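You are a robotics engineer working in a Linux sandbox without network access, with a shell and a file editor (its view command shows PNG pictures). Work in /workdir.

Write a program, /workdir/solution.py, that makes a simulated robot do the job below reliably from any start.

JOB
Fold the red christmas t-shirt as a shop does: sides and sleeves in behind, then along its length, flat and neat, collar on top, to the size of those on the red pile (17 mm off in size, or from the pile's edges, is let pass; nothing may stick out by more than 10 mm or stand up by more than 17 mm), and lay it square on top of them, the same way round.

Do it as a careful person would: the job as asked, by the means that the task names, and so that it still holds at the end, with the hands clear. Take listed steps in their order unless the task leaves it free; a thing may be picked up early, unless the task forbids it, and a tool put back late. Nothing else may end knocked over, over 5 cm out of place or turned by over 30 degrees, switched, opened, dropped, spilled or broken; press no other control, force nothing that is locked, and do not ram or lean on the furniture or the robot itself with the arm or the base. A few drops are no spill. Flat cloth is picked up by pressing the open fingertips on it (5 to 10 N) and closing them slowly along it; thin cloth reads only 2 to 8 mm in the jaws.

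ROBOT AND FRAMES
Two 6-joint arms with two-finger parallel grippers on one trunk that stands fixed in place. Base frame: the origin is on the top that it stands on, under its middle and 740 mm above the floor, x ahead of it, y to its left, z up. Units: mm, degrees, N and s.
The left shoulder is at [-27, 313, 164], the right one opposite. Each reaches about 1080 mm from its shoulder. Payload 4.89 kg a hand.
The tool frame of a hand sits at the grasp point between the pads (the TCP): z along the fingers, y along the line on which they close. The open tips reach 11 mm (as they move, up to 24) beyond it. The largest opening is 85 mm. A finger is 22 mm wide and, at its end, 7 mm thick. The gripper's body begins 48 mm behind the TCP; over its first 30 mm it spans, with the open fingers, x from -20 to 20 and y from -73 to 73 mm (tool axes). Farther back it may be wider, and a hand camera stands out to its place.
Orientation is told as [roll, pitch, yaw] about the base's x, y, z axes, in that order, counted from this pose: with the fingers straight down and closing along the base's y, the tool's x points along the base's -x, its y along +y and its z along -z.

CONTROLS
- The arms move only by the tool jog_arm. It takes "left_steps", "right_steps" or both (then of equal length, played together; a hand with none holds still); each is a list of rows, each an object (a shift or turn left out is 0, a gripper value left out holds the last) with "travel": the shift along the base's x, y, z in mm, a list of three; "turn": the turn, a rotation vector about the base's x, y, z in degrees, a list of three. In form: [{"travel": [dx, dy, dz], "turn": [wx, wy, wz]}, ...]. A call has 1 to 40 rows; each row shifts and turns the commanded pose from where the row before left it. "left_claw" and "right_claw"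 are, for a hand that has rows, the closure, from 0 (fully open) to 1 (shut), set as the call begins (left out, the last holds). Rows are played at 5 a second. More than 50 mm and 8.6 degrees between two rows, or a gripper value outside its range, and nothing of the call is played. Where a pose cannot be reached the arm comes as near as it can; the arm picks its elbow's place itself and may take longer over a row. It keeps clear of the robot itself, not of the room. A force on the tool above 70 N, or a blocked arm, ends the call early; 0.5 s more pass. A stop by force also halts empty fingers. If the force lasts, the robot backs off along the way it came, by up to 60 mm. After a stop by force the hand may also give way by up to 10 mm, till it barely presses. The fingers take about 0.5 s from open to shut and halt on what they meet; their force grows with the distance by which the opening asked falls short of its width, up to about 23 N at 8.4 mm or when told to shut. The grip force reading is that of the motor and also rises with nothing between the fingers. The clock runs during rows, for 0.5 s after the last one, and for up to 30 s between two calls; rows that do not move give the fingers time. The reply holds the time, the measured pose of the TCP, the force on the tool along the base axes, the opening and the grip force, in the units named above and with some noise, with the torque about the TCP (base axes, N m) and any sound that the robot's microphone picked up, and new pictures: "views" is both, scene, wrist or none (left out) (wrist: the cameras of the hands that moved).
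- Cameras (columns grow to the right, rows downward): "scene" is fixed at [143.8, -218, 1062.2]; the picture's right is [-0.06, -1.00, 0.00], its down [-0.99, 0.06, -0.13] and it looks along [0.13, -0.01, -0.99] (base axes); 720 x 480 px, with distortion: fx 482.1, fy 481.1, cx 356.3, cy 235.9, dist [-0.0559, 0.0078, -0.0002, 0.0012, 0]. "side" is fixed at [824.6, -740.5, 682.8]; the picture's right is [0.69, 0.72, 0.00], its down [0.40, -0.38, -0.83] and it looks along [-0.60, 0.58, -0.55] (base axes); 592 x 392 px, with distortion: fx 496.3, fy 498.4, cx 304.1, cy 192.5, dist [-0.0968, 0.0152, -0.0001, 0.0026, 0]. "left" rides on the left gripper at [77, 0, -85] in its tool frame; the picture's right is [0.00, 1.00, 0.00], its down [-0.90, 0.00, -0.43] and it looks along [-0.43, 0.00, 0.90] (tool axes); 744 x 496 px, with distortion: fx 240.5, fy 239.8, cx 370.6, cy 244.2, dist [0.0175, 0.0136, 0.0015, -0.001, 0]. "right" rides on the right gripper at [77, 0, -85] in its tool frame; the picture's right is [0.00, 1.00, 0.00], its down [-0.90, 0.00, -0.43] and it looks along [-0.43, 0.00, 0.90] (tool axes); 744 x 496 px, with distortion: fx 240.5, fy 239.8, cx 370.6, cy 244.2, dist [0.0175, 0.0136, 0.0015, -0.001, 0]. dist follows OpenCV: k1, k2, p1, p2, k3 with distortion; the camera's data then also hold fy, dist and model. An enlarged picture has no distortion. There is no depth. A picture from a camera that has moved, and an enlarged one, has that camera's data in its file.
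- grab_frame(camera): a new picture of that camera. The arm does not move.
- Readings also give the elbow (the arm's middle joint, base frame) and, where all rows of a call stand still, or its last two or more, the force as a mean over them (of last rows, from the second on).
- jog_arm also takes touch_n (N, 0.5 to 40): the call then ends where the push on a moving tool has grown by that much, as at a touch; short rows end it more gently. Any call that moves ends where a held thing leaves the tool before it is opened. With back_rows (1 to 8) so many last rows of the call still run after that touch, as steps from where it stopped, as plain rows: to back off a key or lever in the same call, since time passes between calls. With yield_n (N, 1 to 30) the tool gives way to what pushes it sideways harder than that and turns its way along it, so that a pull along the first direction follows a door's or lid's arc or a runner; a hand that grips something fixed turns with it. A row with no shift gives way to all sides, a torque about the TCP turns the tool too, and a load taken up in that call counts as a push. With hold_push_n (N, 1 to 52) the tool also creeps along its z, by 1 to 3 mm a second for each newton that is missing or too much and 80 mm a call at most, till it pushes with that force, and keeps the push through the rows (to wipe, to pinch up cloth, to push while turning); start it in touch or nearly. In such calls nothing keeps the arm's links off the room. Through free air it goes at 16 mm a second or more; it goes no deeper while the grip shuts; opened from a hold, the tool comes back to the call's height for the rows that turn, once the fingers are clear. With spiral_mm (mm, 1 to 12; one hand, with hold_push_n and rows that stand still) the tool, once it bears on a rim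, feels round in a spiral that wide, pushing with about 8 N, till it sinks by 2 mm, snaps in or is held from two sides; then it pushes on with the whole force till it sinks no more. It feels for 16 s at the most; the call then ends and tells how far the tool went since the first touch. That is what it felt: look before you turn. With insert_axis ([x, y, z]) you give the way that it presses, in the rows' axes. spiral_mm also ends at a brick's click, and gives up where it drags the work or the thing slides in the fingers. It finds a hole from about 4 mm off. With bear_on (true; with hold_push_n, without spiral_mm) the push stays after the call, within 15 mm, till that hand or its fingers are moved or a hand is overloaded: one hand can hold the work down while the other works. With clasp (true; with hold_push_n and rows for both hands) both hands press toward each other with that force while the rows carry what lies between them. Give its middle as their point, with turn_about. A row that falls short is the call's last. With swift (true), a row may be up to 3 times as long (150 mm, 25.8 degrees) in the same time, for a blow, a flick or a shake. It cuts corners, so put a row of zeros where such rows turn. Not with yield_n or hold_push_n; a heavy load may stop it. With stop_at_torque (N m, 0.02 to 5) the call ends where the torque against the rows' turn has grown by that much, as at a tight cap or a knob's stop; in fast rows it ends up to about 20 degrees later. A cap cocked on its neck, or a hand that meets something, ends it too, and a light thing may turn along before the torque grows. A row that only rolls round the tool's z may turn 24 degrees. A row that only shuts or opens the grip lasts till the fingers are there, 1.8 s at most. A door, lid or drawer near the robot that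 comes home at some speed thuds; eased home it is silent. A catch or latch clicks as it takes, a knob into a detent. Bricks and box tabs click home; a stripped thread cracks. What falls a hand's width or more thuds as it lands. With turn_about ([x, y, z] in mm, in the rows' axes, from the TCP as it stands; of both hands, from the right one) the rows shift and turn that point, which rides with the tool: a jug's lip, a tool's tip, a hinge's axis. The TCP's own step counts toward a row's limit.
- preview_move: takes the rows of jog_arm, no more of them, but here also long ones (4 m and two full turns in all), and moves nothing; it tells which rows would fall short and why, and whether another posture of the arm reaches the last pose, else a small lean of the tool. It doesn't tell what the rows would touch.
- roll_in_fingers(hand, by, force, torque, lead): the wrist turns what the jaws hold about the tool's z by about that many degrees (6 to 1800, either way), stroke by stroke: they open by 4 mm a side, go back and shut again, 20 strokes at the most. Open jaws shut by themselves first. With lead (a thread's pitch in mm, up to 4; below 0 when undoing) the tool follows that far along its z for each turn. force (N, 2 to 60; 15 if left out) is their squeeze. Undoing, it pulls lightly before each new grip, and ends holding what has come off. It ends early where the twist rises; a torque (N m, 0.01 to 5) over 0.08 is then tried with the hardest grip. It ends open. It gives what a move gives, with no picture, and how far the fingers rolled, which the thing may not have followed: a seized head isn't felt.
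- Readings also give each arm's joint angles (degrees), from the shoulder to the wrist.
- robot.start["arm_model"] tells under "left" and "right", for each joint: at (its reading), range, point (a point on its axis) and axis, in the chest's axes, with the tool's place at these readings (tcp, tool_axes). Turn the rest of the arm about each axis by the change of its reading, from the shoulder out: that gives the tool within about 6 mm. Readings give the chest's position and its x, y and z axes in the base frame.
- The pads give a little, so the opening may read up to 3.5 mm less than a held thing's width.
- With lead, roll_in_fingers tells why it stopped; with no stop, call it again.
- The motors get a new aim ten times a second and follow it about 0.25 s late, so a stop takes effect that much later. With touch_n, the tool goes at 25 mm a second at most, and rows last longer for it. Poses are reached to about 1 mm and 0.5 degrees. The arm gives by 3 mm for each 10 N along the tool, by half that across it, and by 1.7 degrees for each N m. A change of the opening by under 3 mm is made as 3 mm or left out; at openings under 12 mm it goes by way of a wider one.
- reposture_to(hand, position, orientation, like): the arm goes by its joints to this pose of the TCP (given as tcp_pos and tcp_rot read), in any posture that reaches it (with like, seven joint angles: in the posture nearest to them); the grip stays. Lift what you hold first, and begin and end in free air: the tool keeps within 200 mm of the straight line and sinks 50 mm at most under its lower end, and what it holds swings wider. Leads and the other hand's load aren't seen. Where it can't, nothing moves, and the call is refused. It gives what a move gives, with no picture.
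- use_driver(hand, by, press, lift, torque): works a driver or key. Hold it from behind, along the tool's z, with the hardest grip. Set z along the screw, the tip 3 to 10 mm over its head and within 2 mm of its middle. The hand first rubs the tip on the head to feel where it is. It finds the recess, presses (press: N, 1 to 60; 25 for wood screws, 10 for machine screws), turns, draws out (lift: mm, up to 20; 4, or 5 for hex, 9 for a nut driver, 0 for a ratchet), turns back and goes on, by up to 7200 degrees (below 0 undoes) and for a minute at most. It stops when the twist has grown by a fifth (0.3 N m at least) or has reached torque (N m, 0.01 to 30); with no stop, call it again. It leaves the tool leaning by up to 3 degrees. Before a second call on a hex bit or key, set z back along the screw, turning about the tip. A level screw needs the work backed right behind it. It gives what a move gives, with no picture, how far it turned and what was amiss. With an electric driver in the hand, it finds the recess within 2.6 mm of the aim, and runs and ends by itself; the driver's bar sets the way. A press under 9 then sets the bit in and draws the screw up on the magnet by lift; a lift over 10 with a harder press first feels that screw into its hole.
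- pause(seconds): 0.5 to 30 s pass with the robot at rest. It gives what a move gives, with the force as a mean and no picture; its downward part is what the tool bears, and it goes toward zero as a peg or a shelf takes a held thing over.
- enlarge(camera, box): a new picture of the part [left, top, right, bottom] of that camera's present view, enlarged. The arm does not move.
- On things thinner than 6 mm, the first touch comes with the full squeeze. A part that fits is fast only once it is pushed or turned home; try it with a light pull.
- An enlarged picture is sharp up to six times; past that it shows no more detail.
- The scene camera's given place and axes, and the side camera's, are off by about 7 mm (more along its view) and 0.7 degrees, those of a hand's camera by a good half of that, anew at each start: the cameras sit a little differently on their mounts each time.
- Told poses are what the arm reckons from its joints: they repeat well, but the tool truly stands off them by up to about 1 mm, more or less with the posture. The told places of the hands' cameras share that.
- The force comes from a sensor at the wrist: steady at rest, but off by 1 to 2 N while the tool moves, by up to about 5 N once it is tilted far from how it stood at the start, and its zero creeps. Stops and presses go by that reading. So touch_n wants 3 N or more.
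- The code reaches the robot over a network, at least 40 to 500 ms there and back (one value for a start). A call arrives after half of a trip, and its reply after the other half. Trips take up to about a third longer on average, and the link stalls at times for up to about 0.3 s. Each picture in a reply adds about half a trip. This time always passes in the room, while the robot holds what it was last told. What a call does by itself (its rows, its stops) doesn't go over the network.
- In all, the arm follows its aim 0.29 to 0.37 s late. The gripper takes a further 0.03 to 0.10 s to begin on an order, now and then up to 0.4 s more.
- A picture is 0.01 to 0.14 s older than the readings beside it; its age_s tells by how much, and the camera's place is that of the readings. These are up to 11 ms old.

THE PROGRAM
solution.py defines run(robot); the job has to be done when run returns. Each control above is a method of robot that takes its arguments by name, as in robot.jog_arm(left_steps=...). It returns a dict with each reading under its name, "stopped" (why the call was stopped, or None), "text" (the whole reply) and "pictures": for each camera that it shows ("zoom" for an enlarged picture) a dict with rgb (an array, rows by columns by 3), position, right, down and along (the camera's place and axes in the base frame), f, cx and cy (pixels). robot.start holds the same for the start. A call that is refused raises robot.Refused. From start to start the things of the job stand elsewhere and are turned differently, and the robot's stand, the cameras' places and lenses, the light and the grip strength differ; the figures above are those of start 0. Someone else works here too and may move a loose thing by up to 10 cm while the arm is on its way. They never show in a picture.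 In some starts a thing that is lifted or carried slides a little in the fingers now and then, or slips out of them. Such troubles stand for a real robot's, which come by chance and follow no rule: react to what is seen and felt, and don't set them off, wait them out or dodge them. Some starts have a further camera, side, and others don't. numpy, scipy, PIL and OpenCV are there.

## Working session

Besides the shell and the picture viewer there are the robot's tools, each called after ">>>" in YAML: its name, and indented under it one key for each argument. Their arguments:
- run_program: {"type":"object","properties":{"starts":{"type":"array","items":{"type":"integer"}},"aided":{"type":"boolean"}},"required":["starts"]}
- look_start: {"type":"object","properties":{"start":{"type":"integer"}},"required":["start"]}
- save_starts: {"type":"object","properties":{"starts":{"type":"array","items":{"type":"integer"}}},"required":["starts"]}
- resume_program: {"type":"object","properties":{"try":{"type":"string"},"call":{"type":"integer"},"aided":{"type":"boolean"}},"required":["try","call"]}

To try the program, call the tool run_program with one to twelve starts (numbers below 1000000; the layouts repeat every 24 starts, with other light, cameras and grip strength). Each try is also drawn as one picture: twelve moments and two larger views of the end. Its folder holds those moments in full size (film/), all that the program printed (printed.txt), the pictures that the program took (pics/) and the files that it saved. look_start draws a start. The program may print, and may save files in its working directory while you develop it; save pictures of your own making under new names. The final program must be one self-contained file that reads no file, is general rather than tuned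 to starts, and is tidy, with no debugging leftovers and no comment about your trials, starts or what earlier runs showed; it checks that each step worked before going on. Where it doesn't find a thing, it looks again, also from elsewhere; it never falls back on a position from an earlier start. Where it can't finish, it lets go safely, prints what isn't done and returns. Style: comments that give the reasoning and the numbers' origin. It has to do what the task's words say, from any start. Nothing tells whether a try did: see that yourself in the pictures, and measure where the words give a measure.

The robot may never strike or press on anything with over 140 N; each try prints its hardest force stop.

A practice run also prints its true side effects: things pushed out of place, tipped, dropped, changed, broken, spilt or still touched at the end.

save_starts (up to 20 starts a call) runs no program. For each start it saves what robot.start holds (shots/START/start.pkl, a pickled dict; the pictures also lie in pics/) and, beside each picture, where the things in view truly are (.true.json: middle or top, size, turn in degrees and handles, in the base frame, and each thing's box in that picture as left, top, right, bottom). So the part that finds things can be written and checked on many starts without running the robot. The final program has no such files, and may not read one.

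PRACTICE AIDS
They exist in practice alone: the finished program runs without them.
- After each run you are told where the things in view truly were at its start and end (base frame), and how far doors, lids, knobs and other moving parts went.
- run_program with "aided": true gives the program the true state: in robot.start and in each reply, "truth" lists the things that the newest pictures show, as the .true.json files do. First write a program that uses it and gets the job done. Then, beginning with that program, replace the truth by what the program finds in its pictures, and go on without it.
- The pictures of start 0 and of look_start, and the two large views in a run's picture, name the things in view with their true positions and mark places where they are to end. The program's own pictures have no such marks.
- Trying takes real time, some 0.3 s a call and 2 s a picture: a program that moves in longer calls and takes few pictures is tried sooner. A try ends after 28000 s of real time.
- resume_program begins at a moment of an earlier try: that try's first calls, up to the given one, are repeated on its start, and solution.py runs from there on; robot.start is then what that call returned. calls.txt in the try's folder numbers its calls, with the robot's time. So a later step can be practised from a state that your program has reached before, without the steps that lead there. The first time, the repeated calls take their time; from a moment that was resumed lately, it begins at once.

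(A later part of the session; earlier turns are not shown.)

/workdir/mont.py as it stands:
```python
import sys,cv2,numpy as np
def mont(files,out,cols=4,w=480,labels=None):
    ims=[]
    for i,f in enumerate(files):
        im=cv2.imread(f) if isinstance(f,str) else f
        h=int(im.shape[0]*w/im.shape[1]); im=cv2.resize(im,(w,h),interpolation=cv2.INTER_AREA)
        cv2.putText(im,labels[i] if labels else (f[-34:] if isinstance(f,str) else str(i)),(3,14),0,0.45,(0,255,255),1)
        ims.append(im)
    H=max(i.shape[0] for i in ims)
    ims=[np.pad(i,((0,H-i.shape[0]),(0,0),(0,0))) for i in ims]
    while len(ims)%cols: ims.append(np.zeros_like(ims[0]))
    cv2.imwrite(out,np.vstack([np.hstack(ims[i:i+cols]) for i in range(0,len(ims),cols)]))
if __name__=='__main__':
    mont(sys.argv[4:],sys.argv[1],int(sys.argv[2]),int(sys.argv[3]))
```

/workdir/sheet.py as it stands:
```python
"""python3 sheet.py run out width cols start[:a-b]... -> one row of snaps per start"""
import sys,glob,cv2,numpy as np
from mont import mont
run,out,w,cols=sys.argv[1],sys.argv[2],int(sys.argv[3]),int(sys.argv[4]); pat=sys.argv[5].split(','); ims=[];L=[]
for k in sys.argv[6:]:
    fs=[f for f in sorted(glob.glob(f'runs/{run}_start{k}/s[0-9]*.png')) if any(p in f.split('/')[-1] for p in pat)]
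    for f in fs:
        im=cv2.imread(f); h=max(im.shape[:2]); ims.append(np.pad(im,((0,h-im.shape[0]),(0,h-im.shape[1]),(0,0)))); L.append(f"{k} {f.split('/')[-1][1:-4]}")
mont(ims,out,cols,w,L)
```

View /workdir/v/m.png

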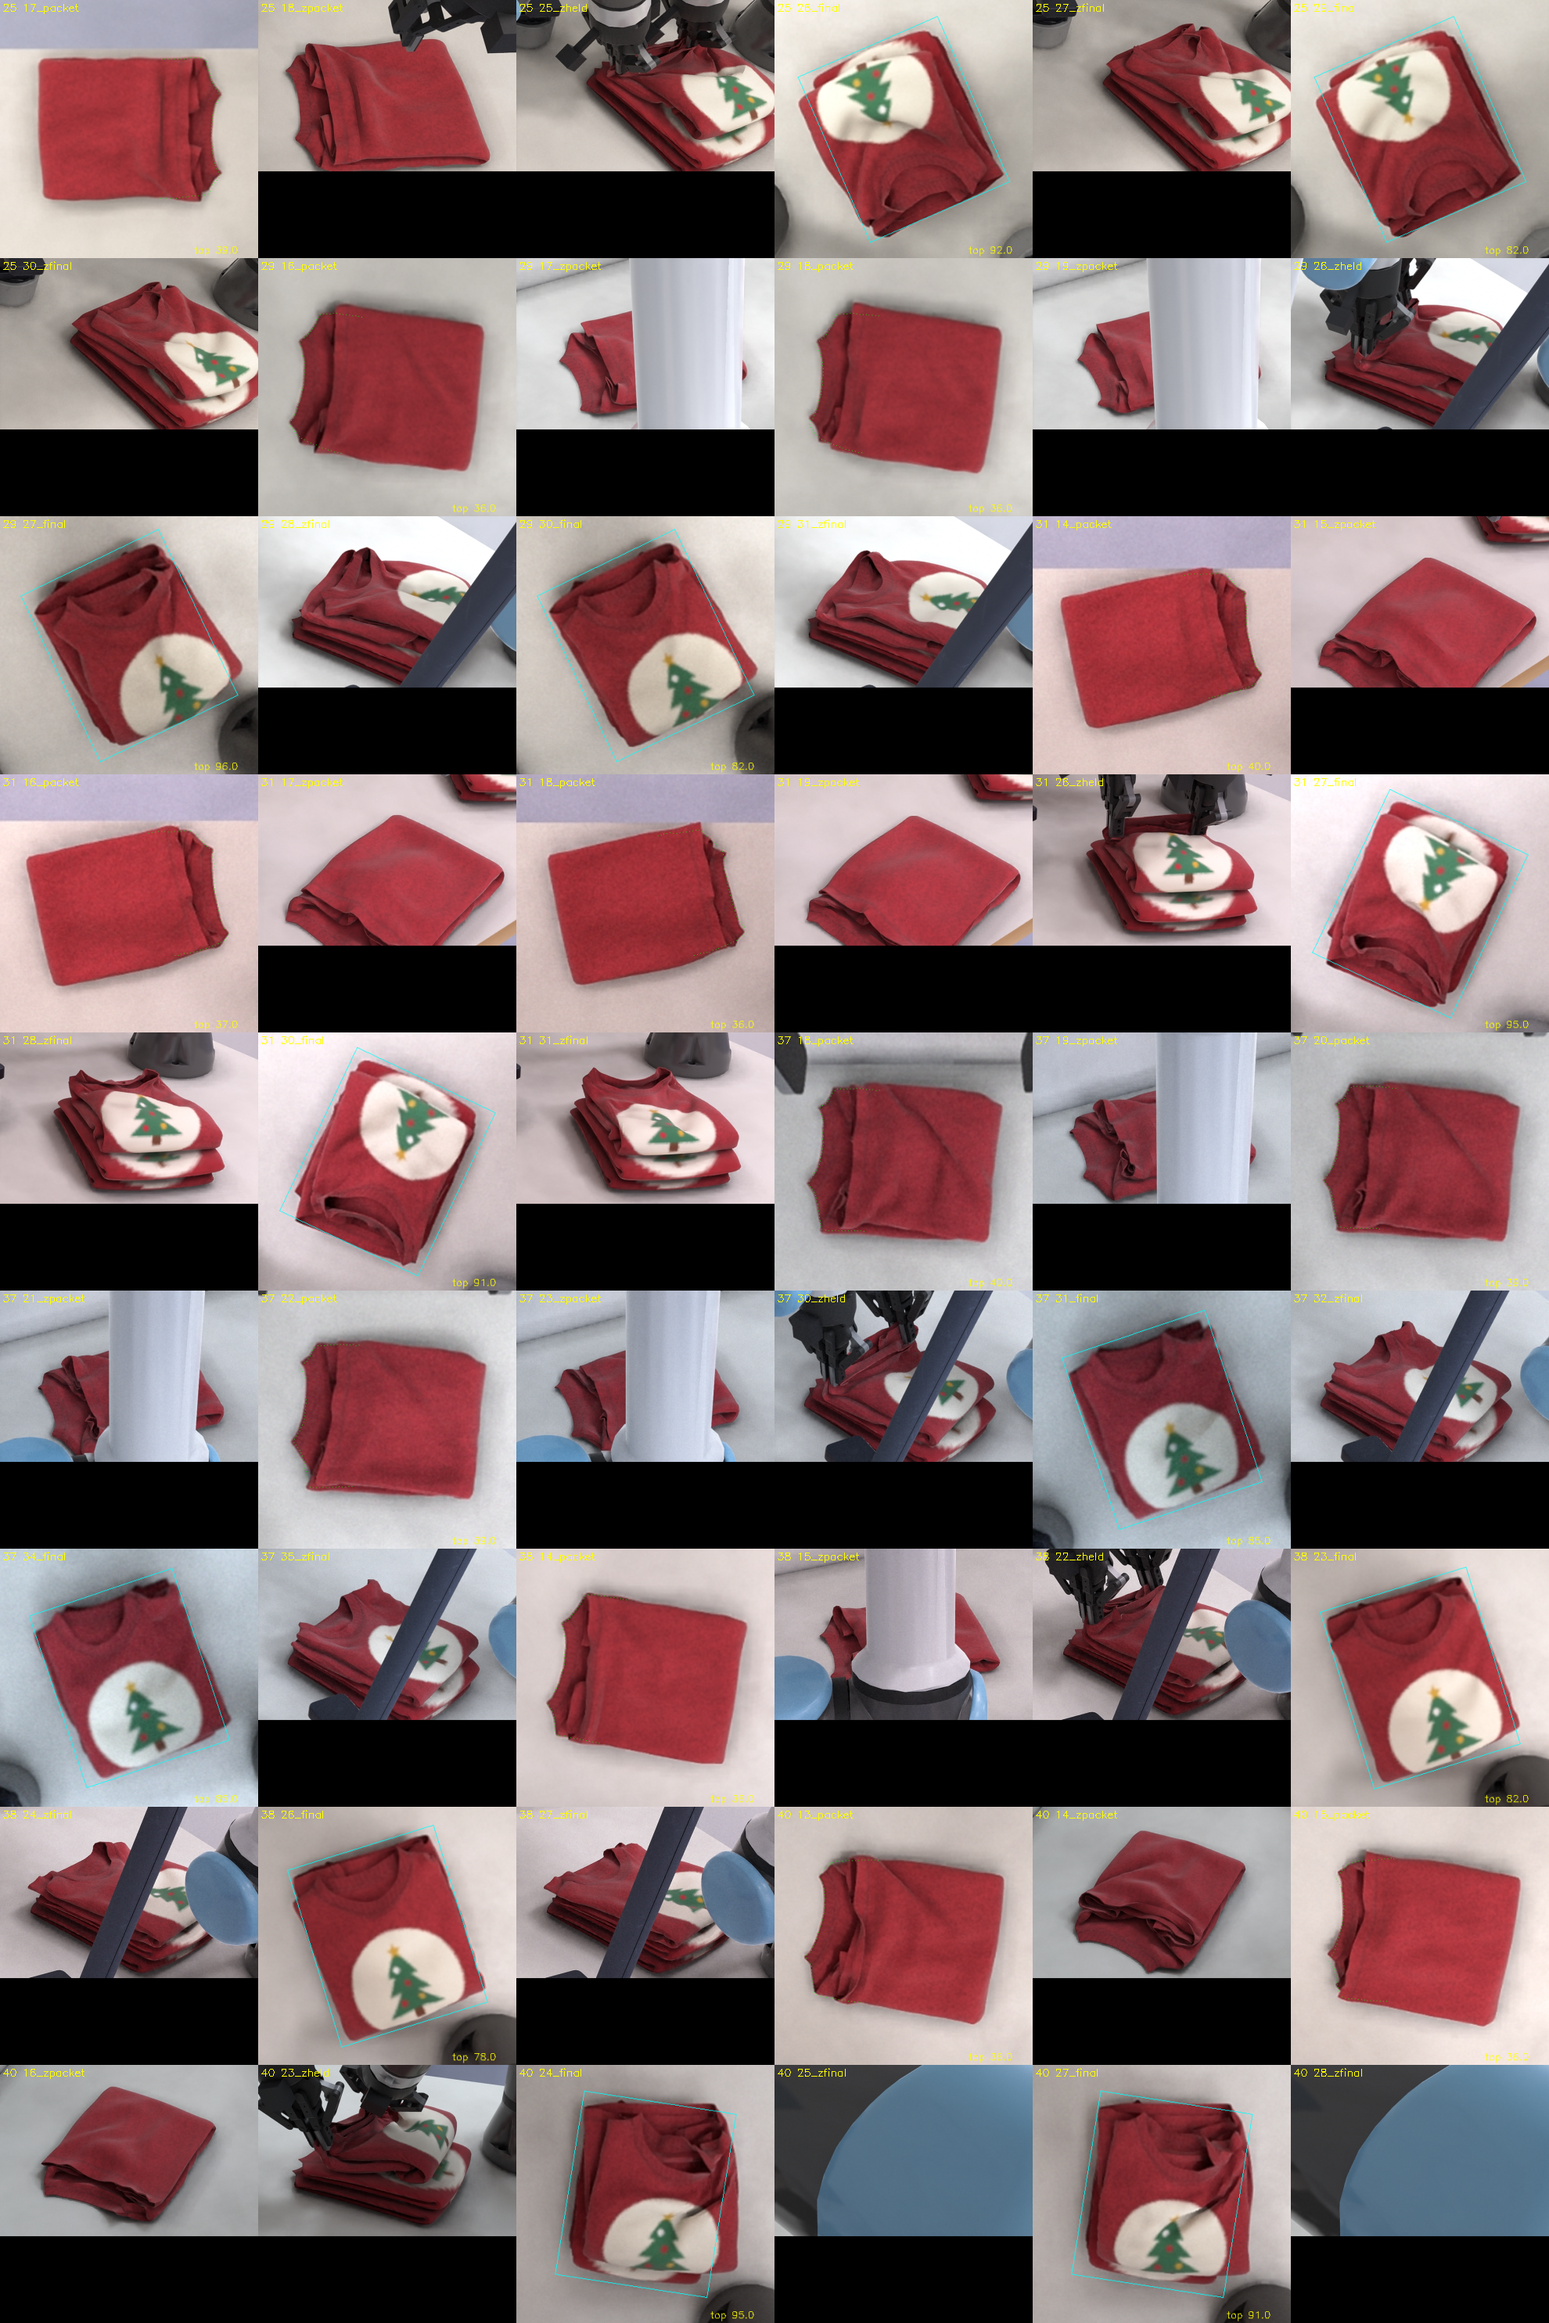

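```bash
cd /workdir; python3 t22.py 027 24 29 37 38 40 31 | cut -c1-230; grep -n -B6 -A3 "force" runs/027_start37/log.txt | grep -v "^.*    T" | cut -c1-220 | head -30
```

```text
== 24 pile [129. 220.] -154 top 39 carry 19 14 45.3
[-411,-117,160] y70 l[-4,-2] F0 g7.6 | [-373,18,160] y70 l[-4,-2] F-1 g4.8 | [-409,-16,162] [-405,-84,169] [-402,-124,131] [-388,-82,113] [-403,-40,163]
[-388,-125,238] y70 l[-7,-3] F0 g7.6 | [-342,7,247] y70 l[-10,-3] F-1 g4.8 | [-378,-24,245] [-383,-93,248] [-378,-131,210] [-362,-89,194] [-376,-48,245]
[70,-110,233] y-0 l[-46,-7] F2 g6.7 | [-74,-110,242] y1 l[-50,-13] F-3 g4.8 | [-46,-126,239] [38,-122,221] [86,-95,210] [33,-75,195] [2,-130,225]
[70,50,80] y-0 l[-29,19] F1 g6.7 | [-74,58,78] y-0 l[-19,-7] F-1 g4.8 | [-45,43,81] [37,39,80] [86,30,60] [33,18,46] [-3,37,83]
[70,50,80] y-0 l[-29,19] F0 g29.7 | [-74,58,78] y-0 l[-19,-7] F0 g29.7 | [-28,43,80] [33,43,72] [86,27,60] [33,18,46] [0,27,82]
[70,104,130] y-0 l[-29,19] F0 g29.7 | [-74,113,128] y-0 l[-19,-7] F-1 g29.7 | [-17,115,56] [26,72,59] [86,28,61] [33,18,46] [9,77,55]
== 29 pile [ 211. -220.] 26 top 33 carry 19 14 46.8
[-189,363,160] y57 l[6,7] F-1 g5.2 | [-265,254,160] y54 l[-2,-10] F0 g6.5 | [-212,334,173] [-258,267,181] [-270,244,140] [-196,356,129] [-249,314,160]
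[-160,342,243] y57 l[-1,9] F-1 g5.2 | [-237,235,242] y54 l[1,-8] F-1 g6.5 | [-185,314,254] [-230,248,262] [-243,225,221] [-166,335,210] [-221,295,241]
[-64,-115,238] y-1 l[-24,14] F-2 g5.2 | [72,-116,237] y0 l[-29,48] F-1 g6.0 | [-29,-116,254] [50,-104,243] [84,-117,219] [-53,-119,205] [16,-129,245]
[-64,57,61] y0 l[-9,3] F1 g3.6 | [72,55,63] y0 l[-12,17] F1 g6.0 | [-26,55,73] [54,60,78] [82,37,49] [-53,26,53] [17,43,73]
[-64,57,61] y0 l[-9,3] F0 g29.6 | [72,55,63] y0 l[-12,17] F0 g29.9 | [-22,73,65] [50,67,73] [82,34,51] [-51,20,54] [15,34,73]
[-64,112,111] y0 l[-9,3] F0 g29.6 | [73,111,113] y0 l[-12,17] F-1 g29.9 | [-20,78,57] [49,85,53] [83,35,55] [-51,22,56] [13,76,56]
== 37 pile [ 178. -173.] 19 top 38 carry 19 14 32.6
[-223,331,160] y65 l[-6,10] F-1 g5.7 | [-265,195,160] y66 l[3,-4] F0 g8.1 | [-231,291,165] [-260,233,188] [-242,263,135] [-232,286,107] [-257,286,159]
[-187,315,252] y64 l[-12,14] F-1 g5.7 | [-244,185,237] y66 l[7,-2] F0 g8.1 | [-199,276,254] [-237,223,264] [-211,251,218] [-200,277,194] [-225,273,245]
[-72,-115,247] y-14 l[-8,16] F-2 g5.7 | [74,-114,232] y0 l[-18,50] F1 g7.5 | [-31,-111,246] [34,-109,250] [-5,-129,198] [-26,-126,185] [-15,-130,248]
[-72,62,66] y-1 l[-9,6] F0 g5.7 | [74,46,67] y0 l[-4,22] F2 g7.5 | [-31,65,65] [31,53,93] [-2,22,61] [-26,11,64] [-17,41,78]
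[-72,62,66] y-1 l[-9,6] F0 g30.3 | [74,46,67] y0 l[-4,22] F1 g29.7 | [-27,74,57] [28,69,84] [0,19,64] [-24,8,67] [-10,44,73]
[-72,117,116] y-1 l[-9,6] F0 g30.3 | [74,101,117] y0 l[-4,22] F0 g29.7 | [-28,76,51] [31,91,54] [-1,21,64] [-25,8,66] [-8,94,46]
== 38 pile [ 254. -271.] 17 top 35 carry 19 14 41.4
[-304,301,160] y63 l[-5,13] F0 g4.3 | [-372,175,160] y63 l[0,-4] F-1 g5.9 | [-326,288,171] [-369,217,167] [-357,188,130] [-310,265,101] [-361,239,165]
[-268,283,251] y61 l[-11,17] F0 g4.3 | [-334,155,254] y63 l[3,-2] F0 g5.9 | [-292,270,260] [-330,197,258] [-317,165,220] [-277,246,190] [-323,220,256]
[-75,-114,246] y-9 l[-25,23] F1 g4.1 | [73,-113,249] y1 l[-26,47] F1 g5.7 | [-52,-120,268] [30,-123,250] [61,-115,208] [-37,-117,184] [6,-122,259]
[-75,62,72] y-0 l[-13,6] F0 g4.1 | [72,66,73] y-0 l[-13,20] F1 g5.7 | [-48,52,87] [28,55,77] [60,32,49] [-37,3,53] [7,51,81]
[-75,62,72] y-0 l[-13,6] F1 g30.0 | [72,66,73] y-0 l[-13,20] F1 g30.5 | [-41,70,77] [24,71,70] [57,31,50] [-36,3,53] [6,40,81]
[-76,116,122] y-0 l[-13,6] F1 g30.0 | [72,120,123] y-0 l[-13,20] F0 g30.5 | [-42,103,56] [24,84,56] [58,32,51] [-37,3,53] [2,82,50]
== 40 pile [ 269. -274.] -9 top 32 carry 19 14 56.3
[-405,112,160] y89 l[-4,12] F-1 g5.3 | [-390,-29,160] y88 l[-7,-9] F0 g7.1 | [-413,81,173] [-403,4,178] [-386,-3,151] [-401,74,131] [-412,46,167]
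[-365,111,247] y89 l[-6,12] F-1 g5.3 | [-369,-28,229] y88 l[-8,-10] F-1 g7.1 | [-373,80,261] [-382,3,248] [-363,-3,221] [-363,75,214] [-382,45,245]
[-70,-113,242] y-2 l[-20,28] F-1 g5.3 | [74,-113,224] y-20 l[-50,-41] F1 g7.1 | [-44,-110,257] [32,-117,217] [60,-92,215] [-25,-103,214] [4,-123,230]
[-70,62,71] y-0 l[-15,22] F0 g5.3 | [74,43,76] y-0 l[-39,-21] F2 g6.8 | [-44,64,86] [30,36,73] [61,49,54] [-24,40,55] [3,40,80]
[-70,62,71] y-0 l[-15,22] F0 g30.4 | [74,43,76] y-0 l[-39,-21] F2 g30.1 | [-35,78,71] [31,47,66] [62,50,51] [-22,38,56] [15,42,82]
[-70,116,121] y-0 l[-15,22] F-1 g30.1 | [73,98,126] y-0 l[-39,-21] F0 g30.1 | [-37,88,58] [34,86,56] [62,51,50] [-23,39,56] [14,76,55]
== 31 pile [218. 149.] 154 top 34 carry 19 14 3.3 
[-170,-286,160] y-51 l[5,-3] F0 g6.8 | [-253,-201,160] y-51 l[4,-3] F-1 g4.8 | [-219,-242,169] [-201,-260,185] [-177,-267,139] [-227,-218,142] [-233,-244,150]
[-151,-270,235] y-51 l[6,-4] F-1 g6.8 | [-223,-178,248] y-51 l[3,-3] F-1 g4.8 | [-192,-222,252] [-179,-243,261] [-157,-250,214] [-197,-193,227] [-208,-222,233]
[62,-109,230] y1 l[0,-7] F0 g6.8 | [-58,-110,243] y1 l[0,-1] F-1 g4.8 | [-1,-113,246] [21,-119,250] [43,-101,208] [-27,-99,222] [-12,-123,226]
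[62,53,63] y1 l[-4,-16] F2 g6.8 | [-58,66,61] y1 l[-2,0] F2 g4.8 | [-2,63,74] [18,47,82] [46,42,48] [-25,56,48] [-12,45,65]
[62,53,63] y1 l[-4,-16] F1 g29.6 | [-58,66,61] y1 l[-2,0] F1 g30.0 | [1,76,68] [15,62,75] [46,38,48] [-25,53,50] [-11,41,68]
[61,107,113] y1 l[-9,-32] F0 g29.6 | [-59,120,111] y1 l[-2,0] F0 g30.0 | [2,86,55] [17,91,60] [46,40,52] [-25,54,52] [-11,59,75]
197-   drag/press 274.7 | [272,312,2,-7,10,-4] F[0,0,4] 0.0/19 | [238,39,0,173,2,0] F[-1,-1,5] 0.0/20
199-   drag/press 275.8 | [272,312,1,-7,10,-4] F[1,1,3] 0.0/20 | [238,39,0,173,2,0] F[-1,0,5] 0.0/20
201-   drag/press 277.1 | [272,312,-2,-7,10,-4] F[0,0,2] 0.0/20 | [238,39,-1,173,2,0] F[0,0,2] 0.0/20
202:    ! ['stopped in row 1 (left hand): the force on the tool passed its limit at 70 N (the readings are from after the stop); the commanded pose is now the measured one']
204:TROUBLE a move ended early: stopped in row 1 (left hand): the force on the tool passed its limit at 70 N (the readings are from after the stop); the commanded pose is now the measured one ['slide:1449', 'drag:1437', 
205-   set_down/release 278.7 | [273,311,4,-7,10,-4] F[0,0,6] 30.3/0 | [238,39,2,173,2,1] F[0,0,2] 29.7/0
207-   set_down/release 280.8 | [273,311,54,-7,10,-4] F[0,0,0] 30.0/0 | [238,39,52,173,2,1] F[0,0,0] 30.0/0
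```

```bash
cd /workdir; cat t23.py; grep -E "^(TROUBLE|spread|ready|tip|tail|span|apex|hem|side|slide|half|trim)" runs/027_start28/log.txt | cut -c1-170; python3 sheet.py 027 v/m.png 330 6 shirt,tail,half,strip 28
```

```text
import sys,glob,pickle,cv2,numpy as np
from mont import mont
ims=[];L=[]
for k in sys.argv[2:]:
    f=sorted(glob.glob(f'runs/{sys.argv[1]}_start{k}/w*_lift.pkl'))[0]; ps,poses=pickle.load(open(f,'rb'))
    g=[l for l in open(f'runs/{sys.argv[1]}_start{k}/log.txt') if l.startswith('behind')][0].split('] [')[1].strip(']\n').split(', ')
    for h,p in enumerate(ps):
        im=p['rgb'][:,:,::-1][100:400,222:522]; ims.append(np.clip(255*(im/255.)**.7,0,255).astype(np.uint8)); L.append(f'{k}{"LR"[h]} {g[h]}')
mont(ims,'v/m.png',8,250,L)
ready? 0.13 0.3 [466.4, -130.8] -153.6 False
spread 0.21 False False False []
tip [66.4, -58.4] [0.44, -0.9]
tail [271.2, -154.9] [-0.28, -0.96]
span 447.6
apex [338.5, -131.8] [[226, -0], [226, -300]]
ready? 0.44 0.26 [367.2, -151.6] -178.8 False
spread 0.26 False False False [1]
tip [366.1, -296.3] [-0.82, 0.57]
tail [244.4, -88.3] [0.53, -0.85]
span 528.3
apex [278.9, -176.7] [[226, -0], [226, -300]]
ready? 0.32 0.19 [295.6, -119.4] -170.9 False
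spread 0.19 False False True [0]
span 387.0
ready? 0.22 0.19 [-113.2, -133.8] -4.6 False
spread 0.19 False False False []
tip [327.4, -115] [-1, 0.01]
tail [311.3, -175.3] [0.44, -0.9]
span 471.9
apex [256.4, -115.2] [[226, -0], [226, -300]]
ready? 0.19 0.12 [-150.9, -111.1] 6.5 False
spread 0.12 False False False [1]
tip [282.7, -151.1] [-0.75, 0.66]
TROUBLE the shirt's tail is not to be seen ['lay_by_tail:1249']
ready? 0.07 0.36 [587.6, -326.8] 133.9 False
spread 0.15 False False False []
tip [324.9, -266.7] [-0.94, -0.35]
tail [294.5, -243] [-0.07, -1]
span 385.8
apex [326.7, -172.4] [[226, -0], [226, -300]]
ready? 0.04 0.17 [-14.3, 5.6] -59.1 True
spread 0.17 False False False [0]
tip [360.7, -154.8] [-0.93, -0.37]
tail [321.4, -84.3] [-0.06, -1]
span 513.6
apex [288.6, -73.9] [[226, -0], [226, -300]]
ready? 0.27 0.16 [288.1, -178.9] 164.1 False
spread 0.16 False False True [1]
span 485.8
ready? 0.56 0.34 [366.7, -138.2] 179.3 False
spread 0.34 False True False []
hem 102.1 -77.9 -10 [1, 0] [228.5, 32.6] [0.2, -0.98]
span 307.2
ready? 0.93 0.77 [222.8, 41.4] -75.8 False
slide [-17, 11, -104, 3] 40.0
half [-3.7, 0.4] 2.3 [163, 160, 159, 160, 159, 158, 157, 156, 157, 164, 168, 172, 150]
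side -1 0 [86.7, 86.7] [146.6, 174.9] 0 [233.4, 41.8] -92.2 [[369, 28, 0, -92, 0, 0], [387, -318, 0, 88, 0, 0]]
trim 0 17.9
trim 1 4.9
half [-0.21, 0.65] -0.64 [91, 94, 95, 99, 102, 102, 103, 103, 102, 108, 116, 117, 98]
TROUBLE the first fold lies too far from its line ['job:1842', 'fold_sides:1491']
```

View /workdir/v/m.png

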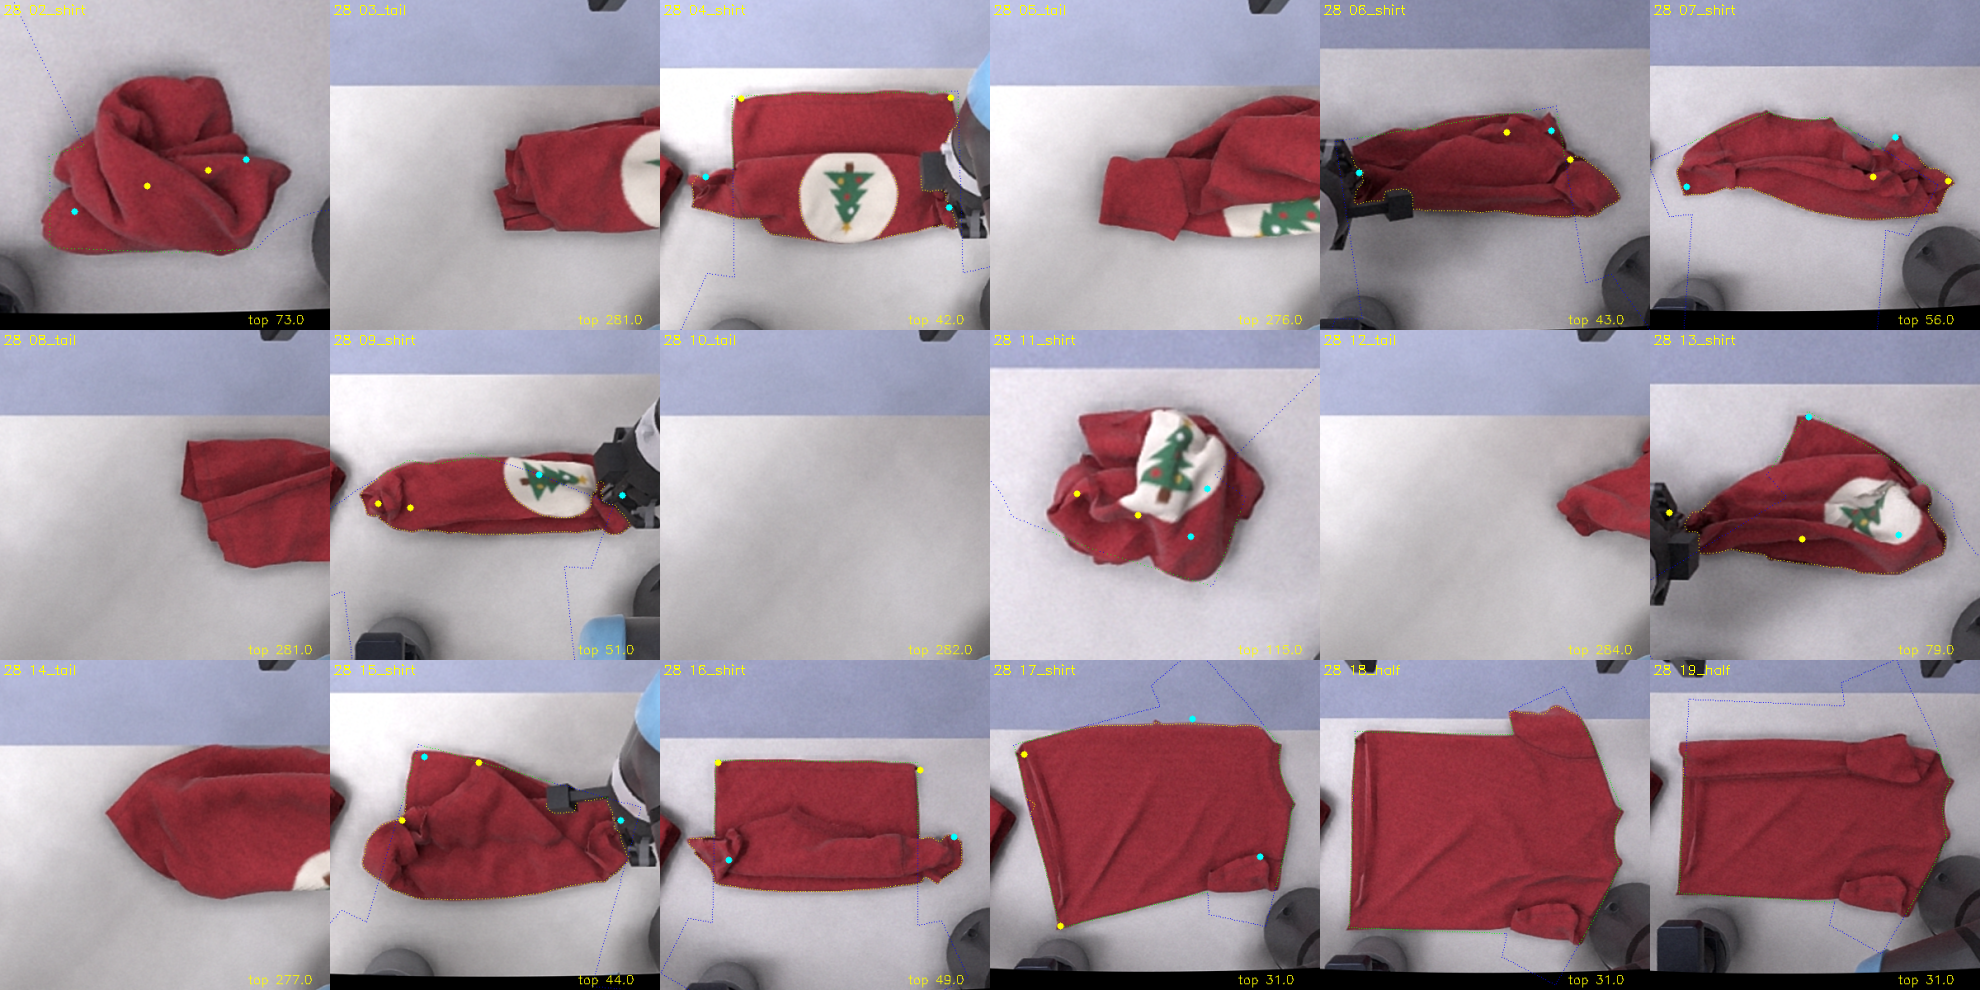

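```bash
cd /workdir; sed -n 188,203p runs/027_start37/log.txt | cut -c1-200; grep -n "fold_in" runs/027_start28/log.txt | cut -c1-250; for k in 24 25 26 29 31 32 37 38 40 43 46; do echo -n "$k: "; grep -E "^(span|hem )" runs/027_start$k/log.txt | awk '{printf "%s ", ($1=="hem"?"H":int($2))}'; grep -m1 -B3 "^strip" runs/027_start$k/log.txt | grep -oE "^   [a-z_/]+ [0-9.]+" | tail -1; echo; done
```

```text
ready? 0.8 0.67 [270.1, -25.1] 82.8 False
slide [-4.9, -3.3, -30.3, -1.3] -40.0
choice 1.28 [1, 0]
   drag/press 271.6 | [272,312,3,-7,10,-4] F[0,0,3] 0.0/19 | [238,39,1,173,2,0] F[0,0,2] 0.0/20
    T [[430, -39, 10], [128, -8, 6], [164, 359, 20], [461, 290, 4]] [328, 399, 2] 0.88 31.0
   drag/press 272.6 | [272,312,2,-7,10,-4] F[-2,-1,14] 0.0/20 | [238,39,0,173,2,0] F[-1,-1,5] 0.0/20
    T [[430, -39, 10], [128, -8, 6], [164, 359, 20], [461, 290, 4]] [328, 399, 2] 0.88 31.0
   drag/press 273.7 | [272,312,3,-7,10,-4] F[0,0,3] 0.0/20 | [238,39,0,173,2,0] F[0,-1,5] 0.0/20
    T [[430, -39, 10], [128, -8, 6], [164, 359, 20], [461, 290, 4]] [328, 399, 2] 0.88 31.0
   drag/press 274.7 | [272,312,2,-7,10,-4] F[0,0,4] 0.0/19 | [238,39,0,173,2,0] F[-1,-1,5] 0.0/20
    T [[430, -39, 10], [128, -8, 6], [164, 359, 20], [461, 290, 4]] [328, 399, 2] 0.88 31.0
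   drag/press 275.8 | [272,312,1,-7,10,-4] F[1,1,3] 0.0/20 | [238,39,0,173,2,0] F[-1,0,5] 0.0/20
    T [[430, -39, 10], [128, -8, 6], [164, 359, 20], [461, 290, 4]] [328, 399, 2] 0.88 31.0
   drag/press 277.1 | [272,312,-2,-7,10,-4] F[0,0,2] 0.0/20 | [238,39,-1,173,2,0] F[0,0,2] 0.0/20
    ! ['stopped in row 1 (left hand): the force on the tool passed its limit at 70 N (the readings are from after the stop); the commanded pose is now the measured one']
    T [[430, -39, 10], [128, -8, 6], [164, 359, 20], [461, 290, 4]] [328, 399, 2] 0.88 31.0
362:   fold_in -1 12 [106, 105, 105, 105, 104, 104]
364:   fold_in -1 16 [88, 90, 91, 92, 94, 97, 120, 115]
24: 485 461 H 315    shirt/look 257.5

25: 464 H 232 489 H 307 H 300    shirt/look 372.2

26: 457 456 H 310 426 522 H 318 H 318 H 315    shirt/look 224.3

29: 459 410 H 318 503 H 310    shirt/look 306.1

31: 482 456 H 314    shirt/look 237.0

32: 439 274 473 464 493 422 H 310 H 308    shirt/look 413.4

37: 441 511 471 H 305 H 313    shirt/look 372.9

38: 467 453 H 317 H 318    shirt/look 258.9

40: 471 453 H 303 H 310    shirt/look 294.4

43: 477 521 497 H 314 407 507 H 318 H 276    shirt/look 263.4

46: 508 442 499 435 H 309 H 307 477    shirt/look 316.0
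```

```bash
cd /workdir; for k in 29 31 38; do echo "== $k"; awk '/^carry/{f=1} f' runs/027_start$k/log.txt | grep -E "pinch/press|carry/pinch|drag/press|nudge/drag" | cut -c1-125 | head -14; done; grep -n "ends(" src/*.py | cut -c1-140; tail -12 t2.py; grep -n "def jog_arm" -A22 fake.py
```

```text
== 29
   pinch/press 345.1 | [471,208,4,-177,10,-4] F[-1,0,5] 58.5/1 | [341,234,2,-9,-10,0] F[0,0,6] 58.5/1
   carry/pinch 347.2 | [471,208,5,-177,10,-4] F[0,2,7] 3.1/16 | [341,234,5,-9,-10,0] F[0,2,6] 3.1/37
   pinch/press 369.7 | [472,204,3,-177,10,-4] F[-1,0,5] 66.8/1 | [341,226,1,-10,-10,1] F[0,0,5] 66.8/2
   pinch/press 370.7 | [472,204,2,-177,10,-4] F[-2,0,6] 66.8/1 | [341,226,0,-10,-10,1] F[0,0,6] 66.8/2
   carry/pinch 372.8 | [472,204,5,-177,10,-4] F[2,0,7] 5.7/6 | [341,226,4,-10,-10,1] F[-1,1,9] 6.8/28
   drag/press 404.9 | [201,-201,51,-65,-2,6] F[-1,0,1] 69.9/0 | [363,-624,258,0,5,-7] F[0,0,0] 85.3/0
   drag/press 405.8 | [201,-201,50,-65,-2,6] F[0,0,1] 69.9/0 | [363,-624,258,0,5,-7] F[0,-1,0] 85.3/0
   drag/press 406.7 | [201,-201,47,-65,-2,6] F[-1,0,2] 69.9/0 | [363,-624,258,0,5,-7] F[0,0,0] 85.3/0
   drag/press 407.6 | [201,-201,45,-65,-2,6] F[-1,0,2] 69.9/0 | [363,-624,258,0,5,-7] F[0,-1,0] 85.3/0
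   drag/press 408.4 | [201,-201,43,-65,-2,6] F[-1,0,4] 69.9/1 | [363,-624,258,0,5,-7] F[0,-1,0] 85.3/0
   nudge/drag 409.5 | [196,-188,43,-65,-2,5] F[1,-2,3] 69.9/1 | [363,-624,258,0,5,-7] F[0,0,0] 85.3/0
   nudge/drag 410.7 | [196,-188,93,-65,-2,5] F[-1,1,0] 69.7/0 | [364,-624,258,0,5,-7] F[0,0,0] 85.3/0
   pinch/press 422.1 | [255,-138,45,-28,1,0] F[-1,1,4] 40.0/0 | [340,-567,260,0,0,0] F[0,1,0] 85.3/0
   pinch/press 423.0 | [255,-138,44,-28,1,0] F[-1,1,6] 40.0/1 | [340,-567,260,0,0,0] F[0,0,0] 85.3/0
== 31
   pinch/press 305.0 | [425,-234,0,-168,2,1] F[-1,0,8] 59.2/2 | [312,-268,0,12,1,0] F[-1,1,8] 58.4/2
   carry/pinch 307.2 | [425,-234,3,-168,2,1] F[-2,1,9] 6.4/32 | [312,-268,3,12,1,0] F[0,3,10] 4.4/38
   pinch/press 336.1 | [424,-223,-1,-167,2,0] F[-2,1,8] 67.2/2 | [313,-262,-1,13,1,0] F[-2,1,9] 66.8/2
   carry/pinch 338.3 | [424,-223,3,-167,2,0] F[0,0,11] 6.8/25 | [313,-262,3,13,1,0] F[-1,1,12] 5.2/39
   drag/press 367.2 | [231,133,51,-52,0,0] F[1,0,2] 70.4/0 | [340,-567,260,0,0,0] F[0,0,0] 30.0/0
   drag/press 368.2 | [231,133,50,-52,0,0] F[0,0,1] 70.4/0 | [340,-567,260,0,0,0] F[0,1,0] 30.0/0
   drag/press 369.2 | [231,133,48,-52,0,0] F[0,0,3] 70.4/0 | [340,-567,260,0,0,0] F[0,0,0] 30.0/0
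   nudge/drag 370.5 | [240,122,48,-52,0,0] F[-2,1,2] 70.4/0 | [340,-567,260,0,0,0] F[0,0,0] 30.0/0
   nudge/drag 371.9 | [240,122,98,-52,0,0] F[0,0,0] 70.4/0 | [340,-567,260,0,0,0] F[0,1,0] 30.0/0
== 38
   pinch/press 297.8 | [469,200,1,-10,10,-1] F[0,0,6] 58.9/1 | [328,229,1,-10,-8,1] F[0,0,6] 58.9/2
   carry/pinch 300.1 | [469,200,5,-10,10,-1] F[0,-1,9] 4.9/36 | [328,229,5,-10,-8,1] F[0,0,8] 5.9/28
   drag/press 331.8 | [340,567,260,0,0,0] F[1,0,0] 30.0/0 | [253,-250,55,-88,0,16] F[0,0,1] 70.5/0
   drag/press 332.7 | [340,567,260,0,0,0] F[1,0,1] 30.0/0 | [253,-250,54,-88,0,16] F[0,0,1] 70.5/0
   drag/press 333.7 | [340,567,260,0,0,0] F[1,0,0] 30.0/0 | [253,-250,51,-88,0,16] F[0,0,1] 70.5/0
   drag/press 334.6 | [340,567,260,0,0,0] F[1,1,0] 30.0/0 | [253,-250,48,-88,0,16] F[0,-1,2] 70.5/1
   drag/press 335.7 | [340,567,260,0,0,0] F[1,0,0] 30.0/0 | [253,-250,46,-88,0,16] F[0,-1,4] 70.5/0
   nudge/drag 337.0 | [340,567,260,0,0,0] F[1,0,1] 30.0/0 | [253,-236,44,-88,0,8] F[0,-2,3] 70.5/1
   nudge/drag 338.3 | [340,567,260,0,0,0] F[1,1,1] 30.0/0 | [253,-236,94,-88,6,13] F[1,0,0] 70.5/0
src/g_fold.py:23:def ends(sight, frame, columns):
src/g_fold.py:237:        log("strip", box.size, left[::4], right[::4], ends(sight, frame, (-78, 78)))  # DEV
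src/g_fold.py:246:        held = ends(sight, frame, grasps)[0] + bite + gap / 2
src/g_fold.py:247:        shoulders, model = ends(sight, frame, (-70, 70))[1].min(), frame.local(sight.outline)
src/g_stack.py:52:        held = ends(self.sight, frame, columns)[1] + P["poff"] - gap
    N[0]=1; k=s.arms.holding[0]; return sight.farthest(unit([1,.3*(2*k-1)]),sight.middle,400)
def hem_(s,f): return _hem(s,f) if N[0]==2 else None
Spreader.other_sleeve=os_; Sight.hem=hem_
def sl(*a): N[0]=2
hook(Spreader,'lay_by_sleeves',after=sl)
Inspection.good=lambda s:False
_job=job
def job(t,s,p):
    r=_job(t,s,p); s.take_from_pile(); return True
run(R); L=[l.strip() for l in open('log.txt') if not l.startswith(' ')]
print(k,'t',R.st['time_s'],L[-1].split()[-1],'cost',[round(float(l.split()[1])) for l in L if l.startswith('choice')],*[l[:110] if l.startswith('TROUBLE') else ' '.join(l.split()[:5 if l[1]=='l' else 3 if l[1]=='i' else 4]) for l in L if l.startswith(('TROUBLE','slide','side','carry'))])
if any(l.startswith('EXC') for l in L): print(open('log.txt').read()[-900:])
8:    def jog_arm(s,**k):
9-        for h in ('left','right'):
10-            rows=k.get(h+'_steps')
11-            if rows is None: continue
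12-            assert 1<=len(rows)<=40
13-            p=np.array(s.st[h+'_tcp_pos'],float); R=Rot.from_euler('xyz',s.st[h+'_tcp_rot'],degrees=True)
14-            for r in (rows[:max(1,len(rows)//3)] if 'touch_n' in k else rows):
15-                t=np.array(r.get('travel',[0,0,0])); w=np.array(r.get('turn',[0,0,0])); assert np.linalg.norm(t)<=50 and np.linalg.norm(w)<=8.6,(t,w)
16-                p=p+t; R=Rot.from_rotvec(w,degrees=True)*R
17-            s.st[h+'_tcp_pos']=p.tolist(); s.st[h+'_tcp_rot']=R.as_euler('xyz',degrees=True).tolist(); s.st[h+'_wrist_force']=[0,0,7 if p[2]<45 else 0]
18-            if h+'_claw' in k: assert 0<=k[h+'_claw']<=1; s.st[h+'_finger_gap']=max(3,round(85*(1-k[h+'_claw']),1))
19-        s.st['time_s']=round(s.st['time_s']+len(rows)*.2+.7,1)
20-        return dict(s.st)
21-    def grab_frame(s,camera): return dict(s.st,pictures=s.start['pictures'])
22-    def preview_move(s,**k):
23-        assert all(1<=len(v)<=40 for v in k.values()); return dict(text='every row is in reach')
24-    def enlarge(s,**k): raise Exception('no')
```

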